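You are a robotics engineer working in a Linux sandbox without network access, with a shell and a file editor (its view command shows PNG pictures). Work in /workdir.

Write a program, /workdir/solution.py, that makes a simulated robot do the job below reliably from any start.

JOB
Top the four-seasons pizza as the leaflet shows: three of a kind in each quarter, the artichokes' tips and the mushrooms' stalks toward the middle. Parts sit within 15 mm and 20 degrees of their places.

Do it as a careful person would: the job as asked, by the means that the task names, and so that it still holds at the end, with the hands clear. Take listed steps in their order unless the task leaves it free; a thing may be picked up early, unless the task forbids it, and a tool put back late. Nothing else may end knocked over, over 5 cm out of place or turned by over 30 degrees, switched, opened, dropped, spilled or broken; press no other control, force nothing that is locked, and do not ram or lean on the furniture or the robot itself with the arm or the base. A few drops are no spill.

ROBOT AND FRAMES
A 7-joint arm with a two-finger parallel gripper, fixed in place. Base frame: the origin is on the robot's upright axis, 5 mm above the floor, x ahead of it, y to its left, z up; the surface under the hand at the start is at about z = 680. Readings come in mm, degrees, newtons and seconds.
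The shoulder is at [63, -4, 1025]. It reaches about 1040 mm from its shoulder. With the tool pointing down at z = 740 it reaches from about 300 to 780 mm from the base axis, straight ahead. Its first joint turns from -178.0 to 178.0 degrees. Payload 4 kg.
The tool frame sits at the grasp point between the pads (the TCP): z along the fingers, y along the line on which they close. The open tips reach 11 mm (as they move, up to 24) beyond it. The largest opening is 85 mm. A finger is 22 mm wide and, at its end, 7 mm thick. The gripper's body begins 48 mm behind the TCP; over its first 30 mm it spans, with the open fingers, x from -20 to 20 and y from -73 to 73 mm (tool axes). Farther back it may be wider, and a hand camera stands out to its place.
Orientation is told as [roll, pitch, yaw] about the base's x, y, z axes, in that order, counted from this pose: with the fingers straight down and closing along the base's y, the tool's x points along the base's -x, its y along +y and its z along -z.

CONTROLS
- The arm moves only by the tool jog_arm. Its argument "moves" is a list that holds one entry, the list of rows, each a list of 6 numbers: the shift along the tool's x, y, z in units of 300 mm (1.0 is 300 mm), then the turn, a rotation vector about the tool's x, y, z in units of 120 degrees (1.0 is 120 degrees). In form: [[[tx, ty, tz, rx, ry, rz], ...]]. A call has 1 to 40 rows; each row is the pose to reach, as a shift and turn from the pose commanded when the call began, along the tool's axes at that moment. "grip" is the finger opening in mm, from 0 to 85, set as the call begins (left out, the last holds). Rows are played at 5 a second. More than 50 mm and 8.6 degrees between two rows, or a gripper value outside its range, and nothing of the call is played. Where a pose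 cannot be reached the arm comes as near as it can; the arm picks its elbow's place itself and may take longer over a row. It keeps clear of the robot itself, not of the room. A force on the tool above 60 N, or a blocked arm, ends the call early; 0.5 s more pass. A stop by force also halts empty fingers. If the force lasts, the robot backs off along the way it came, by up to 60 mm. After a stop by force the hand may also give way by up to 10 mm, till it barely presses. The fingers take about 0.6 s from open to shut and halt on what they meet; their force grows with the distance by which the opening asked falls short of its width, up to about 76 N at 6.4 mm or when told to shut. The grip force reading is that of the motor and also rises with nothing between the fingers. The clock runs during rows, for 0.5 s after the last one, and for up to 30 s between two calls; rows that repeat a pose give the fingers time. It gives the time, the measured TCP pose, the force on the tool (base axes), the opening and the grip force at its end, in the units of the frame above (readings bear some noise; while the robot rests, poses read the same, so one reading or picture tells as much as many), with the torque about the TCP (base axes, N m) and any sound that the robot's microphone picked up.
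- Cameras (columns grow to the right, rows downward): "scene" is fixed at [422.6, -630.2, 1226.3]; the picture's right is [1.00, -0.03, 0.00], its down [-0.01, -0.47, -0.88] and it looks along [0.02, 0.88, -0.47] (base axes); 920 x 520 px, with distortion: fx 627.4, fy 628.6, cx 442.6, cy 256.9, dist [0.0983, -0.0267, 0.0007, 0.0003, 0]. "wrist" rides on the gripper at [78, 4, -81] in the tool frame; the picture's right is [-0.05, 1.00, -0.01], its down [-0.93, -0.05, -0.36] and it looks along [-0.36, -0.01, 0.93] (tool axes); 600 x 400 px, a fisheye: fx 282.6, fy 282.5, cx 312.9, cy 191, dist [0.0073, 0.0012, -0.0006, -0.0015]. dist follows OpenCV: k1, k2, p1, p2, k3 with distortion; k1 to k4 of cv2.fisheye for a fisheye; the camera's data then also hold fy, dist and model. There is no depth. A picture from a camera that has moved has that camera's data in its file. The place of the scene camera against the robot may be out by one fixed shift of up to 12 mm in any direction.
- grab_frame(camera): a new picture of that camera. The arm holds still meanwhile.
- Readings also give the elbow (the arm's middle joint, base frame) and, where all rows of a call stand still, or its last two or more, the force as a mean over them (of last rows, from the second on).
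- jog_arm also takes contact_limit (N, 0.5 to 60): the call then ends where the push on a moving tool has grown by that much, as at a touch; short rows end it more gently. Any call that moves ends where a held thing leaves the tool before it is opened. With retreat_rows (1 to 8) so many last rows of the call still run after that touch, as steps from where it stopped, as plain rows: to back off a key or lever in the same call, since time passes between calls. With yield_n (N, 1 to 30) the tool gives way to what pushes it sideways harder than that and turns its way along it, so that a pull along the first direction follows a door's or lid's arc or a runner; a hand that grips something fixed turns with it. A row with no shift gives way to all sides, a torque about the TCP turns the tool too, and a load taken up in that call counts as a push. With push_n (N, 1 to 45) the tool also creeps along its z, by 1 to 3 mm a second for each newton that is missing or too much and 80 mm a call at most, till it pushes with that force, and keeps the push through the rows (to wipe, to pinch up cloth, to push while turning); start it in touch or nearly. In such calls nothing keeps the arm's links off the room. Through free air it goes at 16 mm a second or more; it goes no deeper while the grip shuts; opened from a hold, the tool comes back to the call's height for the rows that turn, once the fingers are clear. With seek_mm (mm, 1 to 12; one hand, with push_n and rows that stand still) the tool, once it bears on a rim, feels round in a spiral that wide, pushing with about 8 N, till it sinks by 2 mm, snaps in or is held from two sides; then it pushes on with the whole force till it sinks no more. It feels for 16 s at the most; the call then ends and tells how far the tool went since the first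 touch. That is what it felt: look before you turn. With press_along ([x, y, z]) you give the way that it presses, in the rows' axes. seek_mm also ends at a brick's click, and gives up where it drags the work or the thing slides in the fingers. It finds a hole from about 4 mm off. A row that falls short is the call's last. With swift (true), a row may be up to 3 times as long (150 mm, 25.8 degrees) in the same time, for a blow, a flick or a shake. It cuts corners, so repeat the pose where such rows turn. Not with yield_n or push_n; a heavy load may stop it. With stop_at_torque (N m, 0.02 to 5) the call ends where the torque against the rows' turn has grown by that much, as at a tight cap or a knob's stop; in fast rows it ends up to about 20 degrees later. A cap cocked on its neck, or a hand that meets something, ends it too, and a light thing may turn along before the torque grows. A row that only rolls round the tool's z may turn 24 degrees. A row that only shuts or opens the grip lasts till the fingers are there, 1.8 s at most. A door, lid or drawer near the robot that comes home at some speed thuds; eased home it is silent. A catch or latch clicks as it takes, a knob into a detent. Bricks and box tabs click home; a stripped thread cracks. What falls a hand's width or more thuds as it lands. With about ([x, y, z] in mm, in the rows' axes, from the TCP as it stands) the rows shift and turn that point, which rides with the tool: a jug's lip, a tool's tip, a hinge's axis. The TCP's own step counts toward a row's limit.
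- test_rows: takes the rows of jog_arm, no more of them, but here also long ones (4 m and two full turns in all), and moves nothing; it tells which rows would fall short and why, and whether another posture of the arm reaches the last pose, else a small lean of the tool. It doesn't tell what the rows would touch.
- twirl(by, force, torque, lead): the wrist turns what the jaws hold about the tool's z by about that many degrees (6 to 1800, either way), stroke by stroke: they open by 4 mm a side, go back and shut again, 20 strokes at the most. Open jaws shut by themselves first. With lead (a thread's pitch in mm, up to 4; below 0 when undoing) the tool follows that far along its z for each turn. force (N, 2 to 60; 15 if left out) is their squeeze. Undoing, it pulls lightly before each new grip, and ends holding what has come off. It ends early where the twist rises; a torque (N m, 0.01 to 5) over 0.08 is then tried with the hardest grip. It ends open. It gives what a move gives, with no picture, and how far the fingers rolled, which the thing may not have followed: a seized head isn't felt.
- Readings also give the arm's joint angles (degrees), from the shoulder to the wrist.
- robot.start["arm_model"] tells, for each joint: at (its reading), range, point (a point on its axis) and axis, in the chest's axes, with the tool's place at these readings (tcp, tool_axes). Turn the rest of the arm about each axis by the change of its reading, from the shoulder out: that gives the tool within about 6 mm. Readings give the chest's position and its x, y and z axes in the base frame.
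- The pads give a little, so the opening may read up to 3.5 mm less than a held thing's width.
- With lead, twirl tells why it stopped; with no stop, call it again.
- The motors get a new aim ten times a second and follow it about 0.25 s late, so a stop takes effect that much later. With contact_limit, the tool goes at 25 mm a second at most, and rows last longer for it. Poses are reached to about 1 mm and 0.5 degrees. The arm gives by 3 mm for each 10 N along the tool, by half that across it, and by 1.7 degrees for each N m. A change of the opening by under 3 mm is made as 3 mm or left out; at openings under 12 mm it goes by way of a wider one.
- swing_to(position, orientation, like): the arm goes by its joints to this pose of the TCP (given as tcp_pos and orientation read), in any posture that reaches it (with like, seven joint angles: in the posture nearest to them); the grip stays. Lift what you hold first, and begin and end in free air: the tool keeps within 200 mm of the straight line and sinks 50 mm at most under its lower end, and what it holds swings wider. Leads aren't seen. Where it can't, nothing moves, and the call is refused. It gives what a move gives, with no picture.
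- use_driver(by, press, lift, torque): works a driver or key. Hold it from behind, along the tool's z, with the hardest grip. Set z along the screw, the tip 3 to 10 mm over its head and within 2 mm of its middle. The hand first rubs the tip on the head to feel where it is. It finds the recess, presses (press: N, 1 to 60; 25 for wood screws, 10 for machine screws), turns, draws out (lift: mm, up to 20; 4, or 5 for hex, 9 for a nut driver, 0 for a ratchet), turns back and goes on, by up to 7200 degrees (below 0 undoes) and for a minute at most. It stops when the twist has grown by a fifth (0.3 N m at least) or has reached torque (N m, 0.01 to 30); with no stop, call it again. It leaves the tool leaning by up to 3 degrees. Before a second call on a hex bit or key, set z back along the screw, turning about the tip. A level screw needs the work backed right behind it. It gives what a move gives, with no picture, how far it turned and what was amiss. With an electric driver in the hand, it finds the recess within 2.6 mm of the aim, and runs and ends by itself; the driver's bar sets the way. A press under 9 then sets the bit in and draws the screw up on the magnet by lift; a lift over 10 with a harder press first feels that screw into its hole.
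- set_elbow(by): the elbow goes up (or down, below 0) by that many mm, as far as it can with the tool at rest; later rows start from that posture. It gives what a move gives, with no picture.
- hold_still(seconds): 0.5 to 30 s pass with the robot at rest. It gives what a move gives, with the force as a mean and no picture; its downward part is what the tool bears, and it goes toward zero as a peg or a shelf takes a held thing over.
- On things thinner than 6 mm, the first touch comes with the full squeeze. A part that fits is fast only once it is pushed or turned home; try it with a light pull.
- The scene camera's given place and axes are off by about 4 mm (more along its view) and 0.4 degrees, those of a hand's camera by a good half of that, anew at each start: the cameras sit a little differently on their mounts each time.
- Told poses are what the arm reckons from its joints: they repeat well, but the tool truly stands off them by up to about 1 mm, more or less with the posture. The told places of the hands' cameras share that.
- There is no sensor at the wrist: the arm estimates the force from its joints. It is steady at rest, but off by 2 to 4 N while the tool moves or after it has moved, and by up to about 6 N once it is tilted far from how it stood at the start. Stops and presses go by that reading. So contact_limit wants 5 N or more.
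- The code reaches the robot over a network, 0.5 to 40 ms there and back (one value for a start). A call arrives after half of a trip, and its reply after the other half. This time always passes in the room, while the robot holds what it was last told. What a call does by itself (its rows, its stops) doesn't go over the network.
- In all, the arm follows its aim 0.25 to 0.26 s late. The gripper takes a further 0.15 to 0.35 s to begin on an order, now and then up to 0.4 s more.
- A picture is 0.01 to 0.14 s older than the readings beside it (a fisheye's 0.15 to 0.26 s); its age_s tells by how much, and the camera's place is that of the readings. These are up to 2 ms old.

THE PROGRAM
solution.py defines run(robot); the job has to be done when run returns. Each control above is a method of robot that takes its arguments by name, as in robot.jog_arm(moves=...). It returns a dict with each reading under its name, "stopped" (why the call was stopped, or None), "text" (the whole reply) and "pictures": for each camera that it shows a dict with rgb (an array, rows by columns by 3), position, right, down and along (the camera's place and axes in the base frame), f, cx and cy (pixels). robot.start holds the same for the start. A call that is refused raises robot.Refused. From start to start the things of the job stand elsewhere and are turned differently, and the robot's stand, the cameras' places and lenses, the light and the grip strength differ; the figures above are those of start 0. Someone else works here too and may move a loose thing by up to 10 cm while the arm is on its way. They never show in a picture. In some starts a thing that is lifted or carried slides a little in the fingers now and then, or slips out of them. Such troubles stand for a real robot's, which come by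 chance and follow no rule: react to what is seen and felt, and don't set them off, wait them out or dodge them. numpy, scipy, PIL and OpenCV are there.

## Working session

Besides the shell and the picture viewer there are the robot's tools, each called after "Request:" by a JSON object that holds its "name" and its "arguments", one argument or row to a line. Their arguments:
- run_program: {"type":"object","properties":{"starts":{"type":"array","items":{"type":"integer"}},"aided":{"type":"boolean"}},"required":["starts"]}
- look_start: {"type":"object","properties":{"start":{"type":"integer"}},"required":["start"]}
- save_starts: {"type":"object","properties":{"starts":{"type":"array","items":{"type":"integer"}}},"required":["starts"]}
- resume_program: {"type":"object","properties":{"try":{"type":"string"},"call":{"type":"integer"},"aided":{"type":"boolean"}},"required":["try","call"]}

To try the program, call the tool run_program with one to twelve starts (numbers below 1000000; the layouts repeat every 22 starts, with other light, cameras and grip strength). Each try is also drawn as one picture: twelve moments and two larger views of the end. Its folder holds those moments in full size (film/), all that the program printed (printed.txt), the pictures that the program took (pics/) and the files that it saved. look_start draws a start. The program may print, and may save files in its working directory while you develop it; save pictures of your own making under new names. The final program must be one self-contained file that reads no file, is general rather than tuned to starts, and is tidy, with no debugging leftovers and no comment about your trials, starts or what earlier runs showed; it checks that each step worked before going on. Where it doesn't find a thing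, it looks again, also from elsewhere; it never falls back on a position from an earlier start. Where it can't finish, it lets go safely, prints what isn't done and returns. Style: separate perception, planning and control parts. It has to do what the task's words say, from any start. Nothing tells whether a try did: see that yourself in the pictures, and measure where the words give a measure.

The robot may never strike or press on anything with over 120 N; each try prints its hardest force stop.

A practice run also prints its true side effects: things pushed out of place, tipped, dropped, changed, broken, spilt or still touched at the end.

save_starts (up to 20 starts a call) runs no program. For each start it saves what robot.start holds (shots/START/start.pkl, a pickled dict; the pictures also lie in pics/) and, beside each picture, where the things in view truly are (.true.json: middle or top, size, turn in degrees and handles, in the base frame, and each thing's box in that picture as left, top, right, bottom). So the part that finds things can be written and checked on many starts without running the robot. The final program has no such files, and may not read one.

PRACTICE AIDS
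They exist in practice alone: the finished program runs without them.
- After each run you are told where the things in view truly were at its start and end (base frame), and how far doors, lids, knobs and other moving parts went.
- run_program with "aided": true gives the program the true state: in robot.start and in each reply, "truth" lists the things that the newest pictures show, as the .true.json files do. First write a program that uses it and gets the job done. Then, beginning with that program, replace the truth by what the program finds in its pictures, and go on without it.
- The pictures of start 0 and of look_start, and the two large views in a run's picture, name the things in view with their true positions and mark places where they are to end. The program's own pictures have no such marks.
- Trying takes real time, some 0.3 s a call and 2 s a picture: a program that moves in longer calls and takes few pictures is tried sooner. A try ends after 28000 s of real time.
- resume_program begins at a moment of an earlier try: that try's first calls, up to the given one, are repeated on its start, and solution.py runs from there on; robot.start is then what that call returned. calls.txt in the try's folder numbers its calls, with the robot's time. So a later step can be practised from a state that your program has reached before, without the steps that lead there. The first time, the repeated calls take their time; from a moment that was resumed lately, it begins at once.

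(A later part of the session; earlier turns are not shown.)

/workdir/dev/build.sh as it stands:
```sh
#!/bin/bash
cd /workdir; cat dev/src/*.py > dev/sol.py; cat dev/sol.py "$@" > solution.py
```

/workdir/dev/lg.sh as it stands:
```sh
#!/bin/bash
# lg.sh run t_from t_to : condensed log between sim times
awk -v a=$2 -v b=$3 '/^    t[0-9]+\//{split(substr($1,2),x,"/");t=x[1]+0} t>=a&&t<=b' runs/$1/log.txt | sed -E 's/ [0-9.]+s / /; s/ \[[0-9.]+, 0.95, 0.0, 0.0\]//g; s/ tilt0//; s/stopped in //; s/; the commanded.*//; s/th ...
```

Request:
{"name": "run_program", "arguments": {
  "starts": [29,25,30,34,35,38],
  "aided": true
}}

```text
start 29: the program ran to its end; ended at 692 s after 489 calls; force stops 0; side effects: none; picture: runs/025_start29/film.png
truly, at the start (base frame, mm): artichoke quarter middle [62.0, 457.0, 843.0], turned 159.0 degrees; artichoke quarter middle [229.0, 538.0, 847.0], turned 68.0 degrees; artichoke quarter middle [274.0, 780.0, 843.0], turned -46.0 degrees; mushroom slice middle [481.0, 100.0, 847.0], turned 64.0 degrees; mushroom slice middle [558.0, 51.0, 847.0], turned 124.0 degrees; mushroom slice middle [599.0, 256.0, 847.0], turned -117.0 degrees; ham rose middle [539.0, 171.0, 849.0], turned -146.0 degrees; ham rose middle [-38.0, 550.0, 845.0], turned -18.0 degrees; ham rose middle [646.0, 80.0, 849.0], turned 172.0 degrees; olive middle [169.0, 742.0, 850.0], turned -128.0 degrees; olive middle [744.0, 88.0, 846.0], turned -71.0 degrees; olive middle [675.0, 344.0, 846.0], turned -109.0 degrees; artichoke dish middle [213.0, 559.0, 844.0], turned -42.0 degrees; olive dish middle [106.0, 653.0, 844.0], turned 139.0 degrees; drink can middle [-13.0, 724.0, 898.0], turned -6.0 degrees; pizza base middle [375.0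, 384.0, 850.0], turned -58.0 degrees
truly, at the end (base frame, mm): artichoke quarter middle [445.0, 334.0, 855.0], turned 145.0 degrees; artichoke quarter middle [460.0, 399.0, 855.0], turned -170.0 degrees; artichoke quarter middle [420.0, 375.0, 855.0], turned 169.0 degrees; mushroom slice middle [425.0, 453.0, 855.0], turned -125.0 degrees; mushroom slice middle [359.0, 467.0, 855.0], turned -79.0 degrees; mushroom slice middle [385.0, 426.0, 855.0], turned -102.0 degrees; ham rose middle [304.0, 433.0, 857.0], turned -40.0 degrees; ham rose middle [290.0, 367.0, 857.0], turned 9.0 degrees; ham rose middle [330.0, 393.0, 857.0], turned -16.0 degrees; olive middle [325.0, 312.0, 858.0], turned -122.0 degrees; olive middle [392.0, 298.0, 858.0], turned -80.0 degrees; olive middle [366.0, 339.0, 858.0], turned -102.0 degrees; pizza base middle [375.0, 384.0, 850.0], turned -58.0 degrees; pizza tin middle [375.0, 384.0, 844.0], turned -58.0 degrees; mushroom dish middle [527.0, 193.0, 844.0], turned -42.0 degrees; artichoke dish middle [213.0, 559.0, 844.0], turned -42.0 degrees
All twelve toppings are in their places.

start 25: the program ran to its end; ended at 590 s after 400 calls; force stops 0; side effects: none; picture: runs/025_start25/film.png
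truly, at the start (base frame, mm): artichoke quarter middle [353.0, 633.0, 665.0], turned -62.0 degrees; artichoke quarter middle [389.0, 726.0, 661.0], turned -51.0 degrees; artichoke quarter middle [617.0, 337.0, 661.0], turned -108.0 degrees; mushroom slice middle [90.0, 625.0, 661.0], turned 124.0 degrees; mushroom slice middle [535.0, 211.0, 664.0], turned 69.0 degrees; mushroom slice middle [700.0, 72.0, 661.0], turned 144.0 degrees; ham rose middle [144.0, 521.0, 662.0], turned -69.0 degrees; ham rose middle [193.0, 797.0, 662.0], turned -155.0 degrees; ham rose middle [666.0, 266.0, 662.0], turned -96.0 degrees; olive middle [598.0, 2.0, 664.0], turned -158.0 degrees; olive middle [312.0, 843.0, 664.0], turned -108.0 degrees; olive middle [468.0, 8.0, 664.0], turned 43.0 degrees; pizza base middle [394.0, 400.0, 667.0], turned -12.0 degrees; pizza tin middle [394.0, 400.0, 662.0], turned -12.0 degrees; artichoke dish middle [283.0, 606.0, 662.0], turned -55.0 degrees; ham dish middle [206.0, 703.0, 662.0], turned 123.0 degrees
truly, at the end (base frame, mm): artichoke quarter middle [438.0, 466.0, 671.0], turned -123.0 degrees; artichoke quarter middle [429.0, 422.0, 671.0], turned -145.0 degrees; artichoke quarter middle [472.0, 414.0, 671.0], turned -171.0 degrees; mushroom slice middle [328.0, 443.0, 671.0], turned -33.0 degrees; mushroom slice middle [380.0, 477.0, 671.0], turned -80.0 degrees; mushroom slice middle [372.0, 434.0, 671.0], turned -55.0 degrees; ham rose middle [317.0, 385.0, 672.0], turned 7.0 degrees; ham rose middle [360.0, 375.0, 672.0], turned 32.0 degrees; ham rose middle [351.0, 334.0, 672.0], turned 57.0 degrees; olive middle [461.0, 357.0, 674.0], turned -33.0 degrees; olive middle [418.0, 366.0, 674.0], turned -54.0 degrees; olive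 middle [409.0, 323.0, 674.0], turned 102.0 degrees; pizza base middle [394.0, 400.0, 667.0], turned -12.0 degrees; pizza tin middle [394.0, 400.0, 662.0], turned -12.0 degrees; mushroom dish middle [518.0, 216.0, 662.0], turned -65.0 degrees; pizza leaflet middle [623.0, 642.0, 784.0], turned -62.0 degrees
All twelve toppings are in their places.

start 30: the program ran to its end; ended at 796 s after 556 calls; force stops 0; side effects: none; picture: runs/025_start30/film.png
truly, at the start (base frame, mm): artichoke quarter middle [358.0, 474.0, 696.0], turned 98.0 degrees; artichoke quarter middle [503.0, 573.0, 692.0], turned -123.0 degrees; artichoke quarter middle [406.0, 528.0, 696.0], turned -104.0 degrees; mushroom slice middle [483.0, 8.0, 692.0], turned -137.0 degrees; mushroom slice middle [694.0, 139.0, 696.0], turned 146.0 degrees; mushroom slice middle [772.0, 202.0, 692.0], turned 95.0 degrees; ham rose middle [168.0, 639.0, 694.0], turned -7.0 degrees; ham rose middle [380.0, 629.0, 698.0], turned -153.0 degrees; ham rose middle [845.0, 148.0, 694.0], turned 17.0 degrees; olive middle [103.0, 598.0, 696.0], turned 12.0 degrees; olive middle [697.0, -141.0, 696.0], turned -51.0 degrees; olive middle [895.0, 24.0, 696.0], turned -84.0 degrees; sealed water bottle middle [208.0, 470.0, 789.0], turned -13.0 degrees; artichoke dish middle [378.0, 473.0, 692.0], turned -46.0 degrees; ham dish middle [349.0, 630.0, 692.0], turned -38.0 degrees; portion ring middle [54.0, 733.0, 690.0], turned -16.0 degrees
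truly, at the end (base frame, mm): artichoke quarter middle [593.0, 292.0, 704.0], turned -180.0 degrees; artichoke quarter middle [553.0, 308.0, 704.0], turned -156.0 degrees; artichoke quarter middle [567.0, 349.0, 704.0], turned -134.0 degrees; mushroom slice middle [514.0, 371.0, 704.0], turned -89.0 degrees; mushroom slice middle [458.0, 346.0, 704.0], turned -42.0 degrees; mushroom slice middle [499.0, 329.0, 704.0], turned -67.0 degrees; ham rose middle [437.0, 291.0, 706.0], turned -4.0 degrees; ham rose middle [462.0, 233.0, 706.0], turned 40.0 degrees; ham rose middle [477.0, 275.0, 706.0], turned 22.0 degrees; olive middle [516.0, 214.0, 708.0], turned 88.0 degrees; olive middle [574.0, 239.0, 708.0], turned -43.0 degrees; olive middle [532.0, 253.0, 708.0], turned -67.0 degrees; pizza base middle [515.0, 292.0, 699.0], turned -21.0 degrees; pizza tin middle [515.0, 292.0, 694.0], turned -21.0 degrees; mushroom dish middle [646.0, 98.0, 692.0], turned -57.0 degrees; artichoke dish middle [379.0, 470.0, 692.0], turned -47.0 degrees
All twelve toppings are in their places.

start 34: the program ran to its end; ended at 595 s after 410 calls; force stops 0; side effects: none; picture: runs/025_start34/film.png
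truly, at the start (base frame, mm): artichoke quarter middle [386.0, 222.0, 748.0], turned -179.0 degrees; artichoke quarter middle [221.0, 640.0, 752.0], turned -144.0 degrees; artichoke quarter middle [47.0, 567.0, 748.0], turned 109.0 degrees; mushroom slice middle [473.0, 151.0, 748.0], turned 147.0 degrees; mushroom slice middle [609.0, 198.0, 752.0], turned -133.0 degrees; mushroom slice middle [226.0, 866.0, 748.0], turned -53.0 degrees; ham rose middle [155.0, 597.0, 750.0], turned -129.0 degrees; ham rose middle [759.0, 219.0, 750.0], turned -73.0 degrees; ham rose middle [514.0, 329.0, 753.0], turned 20.0 degrees; olive middle [78.0, 760.0, 755.0], turned -150.0 degrees; olive middle [576.0, 66.0, 751.0], turned -43.0 degrees; olive middle [-22.0, 631.0, 751.0], turned 126.0 degrees; olive dish middle [92.0, 748.0, 748.0], turned 148.0 degrees
truly, at the end (base frame, mm): artichoke quarter middle [447.0, 468.0, 759.0], turned 171.0 degrees; artichoke quarter middle [410.0, 486.0, 759.0], turned -163.0 degrees; artichoke quarter middle [432.0, 523.0, 759.0], turned -141.0 degrees; mushroom slice middle [384.0, 551.0, 759.0], turned -98.0 degrees; mushroom slice middle [328.0, 536.0, 759.0], turned -53.0 degrees; mushroom slice middle [364.0, 514.0, 759.0], turned -74.0 degrees; ham rose middle [315.0, 431.0, 761.0], turned 37.0 degrees; ham rose middle [336.0, 468.0, 761.0], turned 13.0 degrees; ham rose middle [300.0, 488.0, 761.0], turned -15.0 degrees; olive middle [384.0, 440.0, 762.0], turned -72.0 degrees; olive middle [364.0, 403.0, 762.0], turned -94.0 degrees; olive middle [420.0, 418.0, 762.0], turned 131.0 degrees; pizza base middle [373.0, 478.0, 755.0], turned -30.0 degrees; pizza tin middle [373.0, 478.0, 749.0], turned -30.0 degrees; artichoke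 dish middle [286.0, 708.0, 748.0], turned -32.0 degrees; mushroom dish middle [533.0, 346.0, 748.0], turned -48.0 degrees
All twelve toppings are in their places.

start 35: the program ran to its end; ended at 612 s after 419 calls; force stops 0; side effects: none; picture: runs/025_start35/film.png
truly, at the start (base frame, mm): artichoke quarter middle [463.0, 553.0, 732.0], turned -126.0 degrees; artichoke quarter middle [269.0, 413.0, 736.0], turned -114.0 degrees; artichoke quarter middle [136.0, 408.0, 732.0], turned 173.0 degrees; mushroom slice middle [551.0, 55.0, 736.0], turned -64.0 degrees; mushroom slice middle [174.0, 587.0, 732.0], turned 71.0 degrees; mushroom slice middle [773.0, -85.0, 732.0], turned -71.0 degrees; ham rose middle [749.0, 153.0, 734.0], turned 41.0 degrees; ham rose middle [206.0, 315.0, 734.0], turned -145.0 degrees; ham rose middle [170.0, 516.0, 738.0], turned 135.0 degrees; olive middle [562.0, -189.0, 735.0], turned -32.0 degrees; olive middle [714.0, -41.0, 739.0], turned -130.0 degrees; olive middle [520.0, -48.0, 735.0], turned 38.0 degrees; pizza base middle [435.0, 243.0, 739.0], turned -112.0 degrees; pizza tin middle [435.0, 243.0, 733.0], turned -112.0 degrees; artichoke dish middle [321.0, 453.0, 733.0], turned -54.0 degrees; pizza leaflet middle [716.0, 480.0, 858.0], turned -56.0 degrees
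truly, at the end (base frame, mm): artichoke quarter middle [454.0, 202.0, 743.0], turned 112.0 degrees; artichoke quarter middle [496.0, 184.0, 743.0], turned 136.0 degrees; artichoke quarter middle [437.0, 160.0, 743.0], turned 89.0 degrees; mushroom slice middle [520.0, 242.0, 743.0], turned 180.0 degrees; mushroom slice middle [493.0, 304.0, 743.0], turned -133.0 degrees; mushroom slice middle [476.0, 259.0, 743.0], turned -156.0 degrees; ham rose middle [419.0, 281.0, 745.0], turned -68.0 degrees; ham rose middle [436.0, 325.0, 745.0], turned -99.0 degrees; ham rose middle [375.0, 298.0, 745.0], turned -44.0 degrees; olive middle [380.0, 182.0, 746.0], turned 48.0 degrees; olive middle [396.0, 223.0, 746.0], turned -158.0 degrees; olive middle [353.0, 241.0, 746.0], turned 3.0 degrees; pizza base middle [435.0, 243.0, 739.0], turned -112.0 degrees; pizza tin middle [435.0, 243.0, 733.0], turned -112.0 degrees; mushroom dish middle [619.0, 86.0, 733.0], turned -61.0 degrees; artichoke dish middle [321.0, 453.0, 733.0], turned -54.0 degrees
All twelve toppings are in their places.

start 38: the program ran to its end; ended at 570 s after 399 calls; force stops 0; side effects: none; picture: runs/025_start38/film.png
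truly, at the start (base frame, mm): artichoke quarter middle [455.0, 379.0, 804.0], turned 119.0 degrees; artichoke quarter middle [614.0, 585.0, 800.0], turned -103.0 degrees; artichoke quarter middle [755.0, -179.0, 800.0], turned -108.0 degrees; mushroom slice middle [409.0, 493.0, 804.0], turned -87.0 degrees; mushroom slice middle [690.0, 337.0, 799.0], turned 28.0 degrees; mushroom slice middle [523.0, 522.0, 804.0], turned -97.0 degrees; ham rose middle [562.0, -113.0, 806.0], turned 70.0 degrees; ham rose middle [505.0, -156.0, 806.0], turned 75.0 degrees; ham rose middle [405.0, 608.0, 801.0], turned -62.0 degrees; olive middle [750.0, -97.0, 803.0], turned 6.0 degrees; olive middle [417.0, -198.0, 803.0], turned 41.0 degrees; olive middle [407.0, -242.0, 803.0], turned -97.0 degrees; artichoke dish middle [481.0, 366.0, 801.0], turned -96.0 degrees; ham dish middle [472.0, 502.0, 801.0], turned -91.0 degrees; pizza base middle [527.0, 106.0, 806.0], turned -25.0 degrees; pizza tin middle [527.0, 106.0, 801.0], turned -25.0 degrees
truly, at the end (base frame, mm): artichoke quarter middle [617.0, 101.0, 811.0], turned 175.0 degrees; artichoke quarter middle [572.0, 122.0, 811.0], turned -157.0 degrees; artichoke quarter middle [592.0, 167.0, 811.0], turned -137.0 degrees; mushroom slice middle [532.0, 196.0, 811.0], turned -93.0 degrees; mushroom slice middle [512.0, 149.0, 811.0], turned -70.0 degrees; mushroom slice middle [465.0, 170.0, 811.0], turned -47.0 degrees; ham rose middle [463.0, 42.0, 813.0], turned 40.0 degrees; ham rose middle [437.0, 108.0, 813.0], turned -7.0 degrees; ham rose middle [482.0, 88.0, 813.0], turned 22.0 degrees; olive middle [544.0, 61.0, 814.0], turned 109.0 degrees; olive middle [523.0, 16.0, 814.0], turned 89.0 degrees; olive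 middle [590.0, 40.0, 814.0], turned -43.0 degrees; pizza base middle [527.0, 106.0, 806.0], turned -25.0 degrees; pizza tin middle [527.0, 106.0, 801.0], turned -25.0 degrees; mushroom dish middle [566.0, -133.0, 801.0], turned -84.0 degrees; pizza leaflet middle [894.0, 155.0, 946.0], turned -76.0 degrees
All twelve toppings are in their places.
```

```bash
cd /workdir && for d in runs/025*; do python3 dev/takes.py $(basename $d) | head -16 | cut -c1-220 | grep -v "All twelve"; grep -h RESULT $d/log.txt | cut -c1-400; done; ls runs/025_start29
```

```text
== 025_start25
t166 arti 353,634 s0.79 z0.0 [90 0 0 34 0 9] HEM .74 S-3.2 g0.4 0.6/0.6 1.3/2.0 2.0/3.5
RESULT 1/2 1/1 1/1 1/2 1/1 1/0 3/1 1/1 2/3 2/3 2/1 2/2 quarter -0
== 025_start29
t183 arti 230,538 s0.77 z-0.6 [285 -10 -5 39 0 27] HEM .16 P:etween the fingers
t204 arti 242,529 s0.29 z-1.6 P:ichoke: it wasn't where it had been seen
t315 mush 558,52 s0.81 z1.3 [52 0 -5 43 0 24] HEM .80 S-3.2 g0.1 0.8/2.0 1.2/2.6 1.2/4.2
t376 mush 481,101 s0.79 z0.5 [232 0 0 43 0 28] HEM .77 S-1.6 g0.0 0.4/0.2 0.4/1.1 0.7/2.2
t407 mush 481,114 s0.79 z1.1 [90 0 5 48 0 18] HEM .80 S-4.0 g0.2 0.6/0.0 0.9/0.5 1.1/2.3
t654 oliv 169,741 s0.63 z3.4 [270 18 5 29 0 23] HEM .88 .65 f2:2.60 .79 .86
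RESULT 1/2 0/0 1/1 2/1 2/1 1/1 1/3 2/1 2/4 1/1 2/0 3/4 quarter -1
== 025_start30
t161 arti 406,530 s0.75 z3.4 [285 0 -5 36 0 27] HEM .69 S-3.2 g0.0 0.1/1.6 0.9/2.5 1.6/4.3
t401 ham 379,630 s0.79 z2.2 [340 0 5 41 0 36] HEM .74 S-5.6 g0.4 1.5/2.4 1.8/3.7 2.7/4.4
t433 ham 372,638 s0.79 z1.2 [340 0 5 41 0 23] HEM .76 S-7.2 g0.2 1.4/3.5 2.1/3.6 2.8/4.4
t467 ham 360,642 s0.78 z1.5 [340 0 5 41 0 18] HEM .78 S-4.0 g0.1 0.9/0.2 1.2/0.8 1.8/1.3
t496 ham 350,659 s0.78 z3.7 [260 0 0 46 0 0] .74 .72 f2:0.35 !left f1:0.08 P: closed on nothing
RESULT 1/0 2/1 1/1 1/1 1/1 0/0 0/2 1/7 1/5 1/1 1/0 1/3 quarter 0
== 025_start34
t127 arti 221,640 s0.78 z-1.5 [90 0 0 33 0 14] HEM .13 P:etween the fingers
t146 arti 217,626 s0.26 z13.6 P:ichoke: it wasn't where it had been seen
t186 arti 46,566 s0.73 z1.3 [270 -10 0 33 0 15] HEM .69 .68 f1:0.98 .60 .69
RESULT 2/2 1/1 1/1 2/1 1/1 1/0 1/2 1/1 1/7 1/3 2/3 2/4 quarter 0
== 025_start35
t392 ham 171,516 s0.77 z-0.5 [60 0 0 39 0 31] HEM .74 S-0.8 g0.0 0.2/1.1 -0.1/1.1 -0.3/2.5
t416 ham 181,514 s0.76 z-0.2 [280 0 5 42 0 16] HEM .75 S-4.8 g0.1 1.2/1.4 1.3/1.6 1.7/3.1
RESULT 2/1 2/0 2/1 1/1 1/1 2/0 2/1 2/0 1/9 3/1 3/2 2/3 quarter -1
== 025_start38
t192 arti 755,-178 s0.75 z2.9 [75 10 0 45 0 16] HEM .73 .75 f2:1.42 .62 .74
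RESULT 0/3 1/0 0/2 2/0 2/0 0/0 2/2 3/3 3/4 1/1 1/4 1/2 quarter -0
calls.txt
ev.pkl
film
film.png
log.txt
pics
printed.txt
solution.py
```

```bash
cd /workdir; N=60 bash dev/lg.sh 025_start30 496 530 190 | head -22; grep -h PRESS -A1 runs/025_start30/log.txt | cut -c1-200 | sed -E 's/ at \[[^]]*\]//; s/ j\[.*//' | grep -v "^--"; grep -h PRESS -A1 runs/02[0-5]*/log.txt | grep -o "F\[[^]]*\]" | awk -F', ' '{printf "%s ", $3}' | tr -d ']'
```

```text
t496 [363.4 608.5 789.3] y-121 l0 w8.0/7.5 g0.1 F[0.6 1.6 2.0]  
mp[100] ham  [349.9 658.7 692.7 210.1] s0.78 err [-0.1 0.7] z3.7 yaw3
plan[100] [260.0 0.0 0.0 46.2 0.0 0.0]
t503 [349.7 658.7 749.3] y20 l0 w46.2/46.2 g0.1 F[1.5 0.2 -0.2]  
track[101] ham  [349.5 658.5 691.2 211.7] s0.74 err [-0.5 0.5] z2.2 yaw5
t506 [349.9 659.0 719.3] y22 l0 w46.2/46.9 g0.1 F[0.1 -0.8 2.8]  
t508 [349.6 658.6 721.0] y22 l0 w46.2/46.9 g0.0 F[-0.5 -0.9 2.5]  
track[102] ham  [349.5 658.7 691.2 208.4] s0.72 err [-0.5 0.7] z2.2 yaw1
t509 [349.5 658.6 720.9] y22 l0 w31.1/31.6 g0.9 F[-0.8 -0.8 2.3]  
feel 31.1 31.6 0.30 0.2 0.2 0.3 0.5
t514 [349.5 658.6 720.9] y22 l0 w46.2/46.9 g0.1 F[-0.7 -0.7 2.2]  
t516 [349.5 658.6 721.0] y22 l0 w30.8/31.3 g0.2 F[-0.6 -0.9 2.5]  
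feel 30.8 31.3 0.35 0.2 0.1 1.0 0.1
t520 [349.5 658.6 721.0] y22 l0 w46.2/45.9 g0.2 F[-0.7 -0.8 2.5]  
t522 [349.7 658.7 720.5] y22 l0 w30.4/30.9 g0.0 F[-0.6 -1.5 2.1] STOP row 4: the held thing left the tool
feel 30.4 30.9 0.08 0.1 0.1 0.0 0.1
t527 [349.7 658.8 720.7] y22 l0 w46.2/46.9 g0.0 F[-0.8 -1.6 2.0]  
PRINT ham rose: the fingers closed on nothing
t529 [349.3 658.5 752.8] y22 l0 w46.2/46.9 g0.0 F[0.3 1.8 0.6]  
  PRESS -3.2 g0.0 0.2/2.7 -0.3/1.3 -0.4/1.5 -0.7/2.1 0.2/2.5 -0.2/1.3 -0.2/0.9 -0.5/0.7 0.1/1.6 0.9/2.5 1.6/4.3
    t183/287 y-104 l0 off 1.9 0.6 w8.0/7.1 g0.1 F[-0.3, 0.7, 3.9]
  PRESS -5.6 g0.4 -0.6/1.9 0.4/2.0 1.1/2.1 0.7/1.5 0.4/1.5 0.0/1.5 0.0/0.8 1.0/0.5 0.8/0.9 0.9/1.2 1.2/1.8 1.5/2.4 1.8/3.7 2.7/4.4
    t427/509 y-153 l0 off 2.2 0.2 w8.0/8.8 g0.2 F[0.6, -1.1, 4.6]
  PRESS -7.2 g0.2 0.5/1.1 -0.1/1.4 -0.2/1.7 -0.3/1.7 0.7/1.7 0.3/1.5 -0.3/1.0 -0.3/0.7 -0.3/0.9 0.5/1.2 0.4/1.8 0.7/1.7 1.0/2.6 1.4/3.5 2.1/3.6 2.8/4.4
    t461/539 y-150 l0 off 2.2 0.1 w8.0/8.2 g0.4 F[0.5, 1.4, 5.9]
  PRESS -4.0 g0.1 -0.6/0.0 0.0/-1.5 0.9/-1.5 0.6/-1.4 0.4/-1.1 0.0/-1.1 -0.2/-0.8 0.8/-0.8 0.7/-0.3 0.9/0.2 1.2/0.8 1.8/1.3
    t490/566 y-151 l10 off 1.7 0.4 w8.0/7.5 g0.1 F[1.0, 1.6, 3.7]
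4.5 4.2 4.1 4.5 2.9 3.0 3.5 4.9 1.8 3.6 3.0 4.8 4.8 5.2 6.3 3.0 2.0 1.3 4.5 3.3 4.3 1.6 4.0 5.2 3.0 3.8 3.9 1.8 2.3 2.6 4.4 3.5 4.4 3.5 5.1 0.5 2.7 3.9 4.6 5.9 3.7 -0.2 3.3 
```

```bash
cd /workdir && bash dev/build.sh && wc -l solution.py && awk 'length>100{print FNR": "$0}' solution.py; grep -nE "open\(|pickle|truth|imwrite|imread|dev hook|start [0-9]|TODO" solution.py; grep -n "print(" solution.py; grep -nE "^\s*#|  # " solution.py | grep -v -- "-----" | cut -c1-140; python3 -c "import solution; print('import ok')"; tail -c 300 solution.py; ls runs | tail -3
```

```text
1876 solution.py
226:    def footprint(self):
1739:                print(f"{place.kind.name}: {mishap}")
1867:        print(f"Stopped: {trouble}.")
1872:        print("Not done: no topping is on the pizza.")
1874:        print("Not done: these places are empty or off: " + ", ".join(missing) + ".")
1876:        print("All twelve toppings are in their places.")
20:# Geometry
26:# A thing's pose is a vector: the middle of its foot, its turn, its width and height as
27:# multiples of its model's, and its lean as a level rotation vector.
113:# Models of the gripper, the pizza and the toppings (for a pizza 290 mm across)
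132:# Weights on a picture's channels (brightness, red over green, green over blue).
205:    radii: tuple = None     # An ellipsoid's; its points then lie in the plane of its outline.
212:    shapes: list            # How it looks from close by and, where that differs, from afar.
214:    top: tuple              # Where fingertips can be laid on it.
215:    period: float           # The turn after which it looks the same.
216:    grips: list             # Closing directions from its x axis, each with a cost.
217:    tip_height: float       # Of the gripping fingertips over its foot.
218:    squeeze: float          # By how much the fingers first close beyond its width.
219:    sure: float             # The least score at which a close picture counts as showing it.
334:# Perception
337:LIKELY = 0.45       # The least score at which something is worth a closer look.
338:SURE = 0.55         # The least score at which a pizza, real or drawn, counts as seen.
647:        # Reflections in steel pass for low things, so only what rises higher is kept.
799:        # Its spiral fits nearly as well when it is turned by one of its waves.
909:    # Ham roses and olives are both drawn dark; the roses are the wider.
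918:# Planning
924:SLACK = 8.0                 # By how much the arm may pass its easy reach on the way.
925:SURVEY_HEIGHT = 450.0       # Of the camera over the pizza.
926:HOVER = 28.0                # Of the hand over where it grips or lets go.
927:LET_GO = 6.0                # By how much the fingers open beyond a part's width.
928:SLIDE_OPENING = 8.0         # Of fingers that draw a part away from a rim, by one of these shifts:
1023:    MARGIN = 20.0           # Kept from tall things wherever that is possible.
1024:    TIGHTEST = -4.0         # The balls that stand for the hand are that much too large.
1025:    TRAVEL_HEIGHT = 72.0    # Of the grasp point over the table.
1165:    way: tuple              # The angle, pitch and shift that grasp_pose() takes.
1167:    extra_turn: float       # By how much it is set down turned from its goal.
1168:    area_met: float         # Of rims under the fingers.
1326:# Control
1331:LIGHT_PRESS = 2.4       # Enough to slide a topping under the fingertips.
1332:FELT_FORCE = 0.22       # The mean grip force that empty fingers don't reach.
1333:HOLDING_FORCE = 0.42    # The mean grip force that is enough to lift a topping.
1437:    ATTEMPTS = 12           # For one place in one round.
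1439:    NEAT = (6.0, 10.0)      # A part that sits worse than this (mm, degrees) is set again.
1440:    FAIR = (11.0, 16.0)     # This will do in the last check, or if it can't be set better.
1474:    # Moving
1553:    # Looking
1708:    # Handling
1780:        # The fingers grow longer as they close, so the open ones feel ahead by that much.
import ok
lace.kind.name for place in cook.empty_places()]
    if not cook.places:
        print("Not done: no topping is on the pizza.")
    elif missing:
        print("Not done: these places are empty or off: " + ", ".join(missing) + ".")
    else:
        print("All twelve toppings are in their places.")
025_start34
025_start35
025_start38
```

Request:
{"name": "run_program", "arguments": {
  "starts": [100,101,102,103,104,105]
}}

```text
start 100: the program ran to its end; ended at 1539 s after 774 calls; force stops 0; side effects: none; picture: runs/026_start100/film.png
truly, at the start (base frame, mm): artichoke quarter middle [386.0, 222.0, 748.0], turned -179.0 degrees; artichoke quarter middle [221.0, 640.0, 752.0], turned -144.0 degrees; artichoke quarter middle [47.0, 567.0, 748.0], turned 109.0 degrees; mushroom slice middle [473.0, 151.0, 748.0], turned 147.0 degrees; mushroom slice middle [609.0, 198.0, 752.0], turned -133.0 degrees; mushroom slice middle [226.0, 866.0, 748.0], turned -53.0 degrees; ham rose middle [155.0, 597.0, 750.0], turned -129.0 degrees; ham rose middle [759.0, 219.0, 750.0], turned -73.0 degrees; ham rose middle [514.0, 329.0, 753.0], turned 20.0 degrees; olive middle [78.0, 760.0, 755.0], turned -150.0 degrees; olive middle [576.0, 66.0, 751.0], turned -43.0 degrees; olive middle [-22.0, 631.0, 751.0], turned 126.0 degrees; pizza base middle [373.0, 478.0, 755.0], turned -30.0 degrees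; pizza tin middle [373.0, 478.0, 749.0], turned -30.0 degrees; artichoke dish middle [286.0, 708.0, 748.0], turned -32.0 degrees; olive dish middle [92.0, 748.0, 748.0], turned 148.0 degrees
truly, at the end (base frame, mm): artichoke quarter middle [447.0, 468.0, 759.0], turned 172.0 degrees; artichoke quarter middle [410.0, 488.0, 759.0], turned -165.0 degrees; artichoke quarter middle [433.0, 526.0, 759.0], turned -142.0 degrees; mushroom slice middle [384.0, 554.0, 759.0], turned -98.0 degrees; mushroom slice middle [327.0, 538.0, 759.0], turned -52.0 degrees; mushroom slice middle [364.0, 516.0, 759.0], turned -74.0 degrees; ham rose middle [315.0, 433.0, 761.0], turned 38.0 degrees; ham rose middle [336.0, 468.0, 761.0], turned 13.0 degrees; ham rose middle [300.0, 489.0, 761.0], turned -13.0 degrees; olive middle [383.0, 441.0, 762.0], turned -74.0 degrees; olive middle [576.0, 66.0, 751.0], turned -43.0 degrees; olive middle [108.0, 541.0, 751.0], turned 118.0 degrees; pizza base middle [373.0, 478.0, 755.0], turned -30.0 degrees; pizza tin middle [373.0, 478.0, 749.0], turned -30.0 degrees; mushroom dish middle [533.0, 346.0, 748.0], turned -48.0 degrees; pizza leaflet middle [652.0, 646.0, 872.0], turned -29.0 degrees
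ve: there is no room to slide it
olive: there is no room to slide it
olive: there is no room to slide it
olive: there is no room to slide it
olive: there is no room to slide it
olive: there is no room to slide it
olive: there is no room to slide it
olive: there is no room to slide it
olive: there is no room to slide it
olive: there is no room to slide it
olive: there is no room to slide it
olive: there is no room to slide it
olive: there is no room to slide it
olive: there is no room to slide it
olive: there is no room to slide it
olive: there is no room to slide it
olive: there is no room to slide it
olive: there is no room to slide it
olive: there is no room to slide it
olive: there is no room to slide it
olive: there is no room to slide it
olive: there is no room to slide it
olive: there is no room to slide it
olive: there is no room to slide it
olive: there is no room to slide it
olive: there is no room to slide it
olive: there is no room to slide it
olive: there is no room to slide it
olive: there is no room to slide it
olive: there is no room to slide it
olive: there is no room to slide it
olive: there is no room to slide it
olive: there is no room to slide it
olive: there is no room to slide it
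olive: there is no room to slide it
olive: there is no room to slide it
olive: there is no room to slide it
olive: there is no room to slide it
olive: there is no room to slide it
olive: there is no room to slide it
olive: there is no room to slide it
olive: there is no room to slide it
olive: there is no room to slide it
olive: there is no room to slide it
olive: there is no room to slide it
olive: there is no room to slide it
olive: there is no room to slide it
olive: there is no room to slide it
olive: there is no room to slide it
olive: there is no room to slide it
olive: there is no room to slide it
olive: there is no room to slide it
olive: there is no room to slide it
olive: there is no room to slide it
olive: there is no room to slide it
olive: there is no room to slide it
olive: there is no room to slide it
olive: there is no room to slide it
olive: there is no room to slide it
olive: there is no room to slide it
olive: there is no room to slide it
olive: there is no room to slide it
olive: there is no room to slide it
olive: there is no room to slide it
olive: there is no room to slide it
olive: there is no room to slide it
olive: there is no room to slide it
olive: there is no room to slide it
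Not done: these places are empty or off: olive, olive.

start 101: the program ran to its end; ended at 585 s after 415 calls; force stops 0; side effects: none; picture: runs/026_start101/film.png
truly, at the start (base frame, mm): artichoke quarter middle [463.0, 553.0, 732.0], turned -126.0 degrees; artichoke quarter middle [269.0, 413.0, 736.0], turned -114.0 degrees; artichoke quarter middle [136.0, 408.0, 732.0], turned 173.0 degrees; mushroom slice middle [551.0, 55.0, 736.0], turned -64.0 degrees; mushroom slice middle [173.0, 587.0, 732.0], turned 71.0 degrees; mushroom slice middle [773.0, -84.0, 732.0], turned -71.0 degrees; ham rose middle [749.0, 153.0, 734.0], turned 41.0 degrees; ham rose middle [205.0, 315.0, 734.0], turned -145.0 degrees; ham rose middle [170.0, 516.0, 738.0], turned 135.0 degrees; olive middle [563.0, -189.0, 735.0], turned -32.0 degrees; olive middle [714.0, -40.0, 739.0], turned -130.0 degrees; olive middle [520.0, -48.0, 735.0], turned 38.0 degrees; pizza base middle [435.0, 243.0, 739.0], turned -112.0 degrees; pizza tin middle [435.0, 243.0, 733.0], turned -112.0 degrees; mushroom dish middle [619.0, 86.0, 733.0], turned -61.0 degrees; olive dish middle [647.0, -63.0, 733.0], turned -56.0 degrees
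truly, at the end (base frame, mm): artichoke quarter middle [451.0, 202.0, 743.0], turned 114.0 degrees; artichoke quarter middle [495.0, 185.0, 743.0], turned 136.0 degrees; artichoke quarter middle [434.0, 160.0, 743.0], turned 90.0 degrees; mushroom slice middle [518.0, 243.0, 743.0], turned 180.0 degrees; mushroom slice middle [491.0, 304.0, 743.0], turned -133.0 degrees; mushroom slice middle [473.0, 260.0, 743.0], turned -156.0 degrees; ham rose middle [417.0, 282.0, 745.0], turned -71.0 degrees; ham rose middle [434.0, 326.0, 745.0], turned -90.0 degrees; ham rose middle [373.0, 300.0, 745.0], turned -46.0 degrees; olive middle [377.0, 182.0, 746.0], turned 47.0 degrees; olive middle [395.0, 224.0, 746.0], turned -156.0 degrees; olive middle [352.0, 242.0, 746.0], turned 4.0 degrees; pizza base middle [435.0, 243.0, 739.0], turned -112.0 degrees; pizza tin middle [435.0, 243.0, 733.0], turned -112.0 degrees; mushroom dish middle [619.0, 86.0, 733.0], turned -61.0 degrees; artichoke dish middle [321.0, 453.0, 733.0], turned -54.0 degrees
All twelve toppings are in their places.

start 102: the program ran to its end; ended at 553 s after 386 calls; force stops 0; side effects: none; picture: runs/026_start102/film.png
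truly, at the start (base frame, mm): artichoke quarter middle [691.0, 173.0, 705.0], turned 160.0 degrees; artichoke quarter middle [355.0, 465.0, 708.0], turned -123.0 degrees; artichoke quarter middle [502.0, 534.0, 705.0], turned 8.0 degrees; mushroom slice middle [562.0, 88.0, 708.0], turned 180.0 degrees; mushroom slice middle [625.0, 114.0, 708.0], turned 57.0 degrees; mushroom slice middle [106.0, 607.0, 704.0], turned -72.0 degrees; ham rose middle [199.0, 330.0, 706.0], turned 4.0 degrees; ham rose middle [395.0, 694.0, 706.0], turned 61.0 degrees; ham rose middle [201.0, 608.0, 706.0], turned -85.0 degrees; olive middle [639.0, -6.0, 711.0], turned 174.0 degrees; olive middle [638.0, -100.0, 707.0], turned -130.0 degrees; olive middle [589.0, -9.0, 711.0], turned 41.0 degrees; artichoke dish middle [325.0, 436.0, 705.0], turned -57.0 degrees; pizza base middle [446.0, 260.0, 711.0], turned -44.0 degrees; ham dish middle [269.0, 540.0, 705.0], turned -57.0 degrees; pizza tin middle [446.0, 260.0, 706.0], turned -44.0 degrees
truly, at the end (base frame, mm): artichoke quarter middle [486.0, 261.0, 715.0], turned -178.0 degrees; artichoke quarter middle [517.0, 231.0, 715.0], turned 158.0 degrees; artichoke quarter middle [516.0, 293.0, 715.0], turned -154.0 degrees; mushroom slice middle [475.0, 336.0, 715.0], turned -112.0 degrees; mushroom slice middle [410.0, 333.0, 715.0], turned -66.0 degrees; mushroom slice middle [443.0, 303.0, 715.0], turned -89.0 degrees; ham rose middle [367.0, 290.0, 716.0], turned -26.0 degrees; ham rose middle [402.0, 259.0, 716.0], turned -1.0 degrees; ham rose middle [370.0, 226.0, 716.0], turned 19.0 degrees; olive middle [445.0, 216.0, 718.0], turned 91.0 degrees; olive middle [478.0, 186.0, 718.0], turned -62.0 degrees; olive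 middle [413.0, 183.0, 718.0], turned -111.0 degrees; pizza base middle [446.0, 260.0, 711.0], turned -44.0 degrees; pizza tin middle [446.0, 260.0, 706.0], turned -44.0 degrees; artichoke dish middle [325.0, 436.0, 705.0], turned -57.0 degrees; mushroom dish middle [561.0, 84.0, 705.0], turned -52.0 degrees
ham rose: it wasn't between the fingers
ham rose: it wasn't where it had been seen
All twelve toppings are in their places.

start 103: the program ran to its end; ended at 600 s after 408 calls; force stops 0; side effects: none; picture: runs/026_start103/film.png
truly, at the start (base frame, mm): artichoke quarter middle [575.0, 145.0, 833.0], turned -122.0 degrees; artichoke quarter middle [366.0, -112.0, 837.0], turned -173.0 degrees; artichoke quarter middle [671.0, -267.0, 833.0], turned -176.0 degrees; mushroom slice middle [67.0, -456.0, 832.0], turned 20.0 degrees; mushroom slice middle [245.0, -566.0, 837.0], turned -112.0 degrees; mushroom slice middle [320.0, -657.0, 837.0], turned -136.0 degrees; ham rose middle [258.0, -722.0, 834.0], turned 141.0 degrees; ham rose middle [661.0, -158.0, 834.0], turned 60.0 degrees; ham rose middle [72.0, -640.0, 839.0], turned 126.0 degrees; olive middle [724.0, -245.0, 836.0], turned -65.0 degrees; olive middle [559.0, -61.0, 840.0], turned 17.0 degrees; olive middle [-18.0, -645.0, 836.0], turned 85.0 degrees; pizza base middle [358.0, -360.0, 840.0], turned -78.0 degrees; pizza tin middle [358.0, -360.0, 834.0], turned -78.0 degrees; mushroom dish middle [266.0, -583.0, 834.0], turned -134.0 degrees; ham dish middle [83.0, -637.0, 834.0], turned 37.0 degrees
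truly, at the end (base frame, mm): artichoke quarter middle [438.0, -374.0, 845.0], turned 172.0 degrees; artichoke quarter middle [403.0, -427.0, 845.0], turned 123.0 degrees; artichoke quarter middle [393.0, -383.0, 845.0], turned 149.0 degrees; mushroom slice middle [426.0, -315.0, 844.0], turned -146.0 degrees; mushroom slice middle [371.0, -281.0, 844.0], turned -99.0 degrees; mushroom slice middle [381.0, -325.0, 844.0], turned -122.0 degrees; ham rose middle [320.0, -338.0, 847.0], turned -35.0 degrees; ham rose middle [311.0, -294.0, 847.0], turned -59.0 degrees; ham rose middle [276.0, -347.0, 847.0], turned -13.0 degrees; olive middle [334.0, -397.0, 848.0], turned -124.0 degrees; olive middle [291.0, -407.0, 848.0], turned 33.0 degrees; olive middle [344.0, -442.0, 848.0], turned 78.0 degrees; pizza base middle [358.0, -360.0, 840.0], turned -78.0 degrees; pizza tin middle [358.0, -360.0, 834.0], turned -78.0 degrees; mushroom dish middle [266.0, -583.0, 834.0], turned -134.0 degrees; pizza leaflet middle [589.0, -628.0, 955.0], turned -114.0 degrees
artichoke: it wasn't between the fingers
artichoke: it wasn't where it had been seen
All twelve toppings are in their places.

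start 104: the program ran to its end; ended at 585 s after 429 calls; force stops 0; side effects: none; picture: runs/026_start104/film.png
truly, at the start (base frame, mm): artichoke quarter middle [455.0, 379.0, 804.0], turned 119.0 degrees; artichoke quarter middle [615.0, 585.0, 800.0], turned -103.0 degrees; artichoke quarter middle [755.0, -179.0, 800.0], turned -108.0 degrees; mushroom slice middle [409.0, 493.0, 804.0], turned -87.0 degrees; mushroom slice middle [690.0, 337.0, 799.0], turned 28.0 degrees; mushroom slice middle [523.0, 522.0, 804.0], turned -97.0 degrees; ham rose middle [562.0, -113.0, 806.0], turned 70.0 degrees; ham rose middle [505.0, -157.0, 806.0], turned 75.0 degrees; ham rose middle [406.0, 608.0, 801.0], turned -62.0 degrees; olive middle [750.0, -97.0, 803.0], turned 6.0 degrees; olive middle [417.0, -199.0, 803.0], turned 41.0 degrees; olive middle [407.0, -242.0, 803.0], turned -97.0 degrees; mushroom dish middle [566.0, -134.0, 801.0], turned -84.0 degrees; pizza base middle [527.0, 106.0, 806.0], turned -25.0 degrees; pizza tin middle [527.0, 106.0, 801.0], turned -25.0 degrees; olive dish middle [597.0, -278.0, 801.0], turned -94.0 degrees
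truly, at the end (base frame, mm): artichoke quarter middle [616.0, 103.0, 811.0], turned 177.0 degrees; artichoke quarter middle [572.0, 122.0, 811.0], turned -161.0 degrees; artichoke quarter middle [592.0, 167.0, 811.0], turned -138.0 degrees; mushroom slice middle [531.0, 197.0, 811.0], turned -92.0 degrees; mushroom slice middle [511.0, 151.0, 811.0], turned -70.0 degrees; mushroom slice middle [466.0, 170.0, 811.0], turned -46.0 degrees; ham rose middle [462.0, 43.0, 813.0], turned 40.0 degrees; ham rose middle [438.0, 110.0, 813.0], turned -6.0 degrees; ham rose middle [483.0, 89.0, 813.0], turned 16.0 degrees; olive middle [544.0, 62.0, 814.0], turned 108.0 degrees; olive middle [524.0, 16.0, 814.0], turned 86.0 degrees; olive middle [590.0, 41.0, 814.0], turned -45.0 degrees; pizza base middle [527.0, 106.0, 806.0], turned -25.0 degrees; pizza tin middle [527.0, 106.0, 801.0], turned -25.0 degrees; mushroom dish middle [566.0, -134.0, 801.0], turned -84.0 degrees; pizza leaflet middle [894.0, 155.0, 946.0], turned -76.0 degrees
All twelve toppings are in their places.

start 105: the program ran to its end; ended at 588 s after 412 calls; force stops 0; side effects: none; picture: runs/026_start105/film.png
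truly, at the start (base frame, mm): artichoke quarter middle [225.0, 307.0, 704.0], turned -26.0 degrees; artichoke quarter middle [335.0, 440.0, 707.0], turned 36.0 degrees; artichoke quarter middle [413.0, 526.0, 707.0], turned 39.0 degrees; mushroom slice middle [679.0, 79.0, 707.0], turned 0.0 degrees; mushroom slice middle [413.0, 706.0, 704.0], turned 21.0 degrees; mushroom slice middle [495.0, -85.0, 704.0], turned -31.0 degrees; ham rose middle [452.0, -25.0, 706.0], turned -149.0 degrees; ham rose middle [623.0, -65.0, 709.0], turned -179.0 degrees; ham rose middle [196.0, 617.0, 706.0], turned -41.0 degrees; olive middle [262.0, 581.0, 711.0], turned 49.0 degrees; olive middle [661.0, -155.0, 707.0], turned -46.0 degrees; olive middle [272.0, 526.0, 711.0], turned 126.0 degrees; olive dish middle [262.0, 550.0, 704.0], turned 109.0 degrees; artichoke dish middle [364.0, 459.0, 704.0], turned -58.0 degrees
truly, at the end (base frame, mm): artichoke quarter middle [541.0, 271.0, 715.0], turned -159.0 degrees; artichoke quarter middle [499.0, 311.0, 715.0], turned -113.0 degrees; artichoke quarter middle [498.0, 269.0, 715.0], turned -136.0 degrees; mushroom slice middle [405.0, 270.0, 715.0], turned -21.0 degrees; mushroom slice middle [445.0, 271.0, 715.0], turned -45.0 degrees; mushroom slice middle [444.0, 313.0, 715.0], turned -68.0 degrees; ham rose middle [402.0, 214.0, 717.0], turned 16.0 degrees; ham rose middle [444.0, 173.0, 717.0], turned 69.0 degrees; ham rose middle [442.0, 215.0, 717.0], turned 36.0 degrees; olive middle [542.0, 215.0, 718.0], turned 140.0 degrees; olive middle [500.0, 215.0, 718.0], turned -43.0 degrees; olive middle [500.0, 173.0, 718.0], turned 115.0 degrees; pizza base middle [473.0, 243.0, 710.0], turned 0.0 degrees; pizza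 tin middle [473.0, 243.0, 705.0], turned 0.0 degrees; mushroom dish middle [594.0, 63.0, 704.0], turned -73.0 degrees; pizza leaflet middle [693.0, 447.0, 825.0], turned -48.0 degrees
All twelve toppings are in their places.
```

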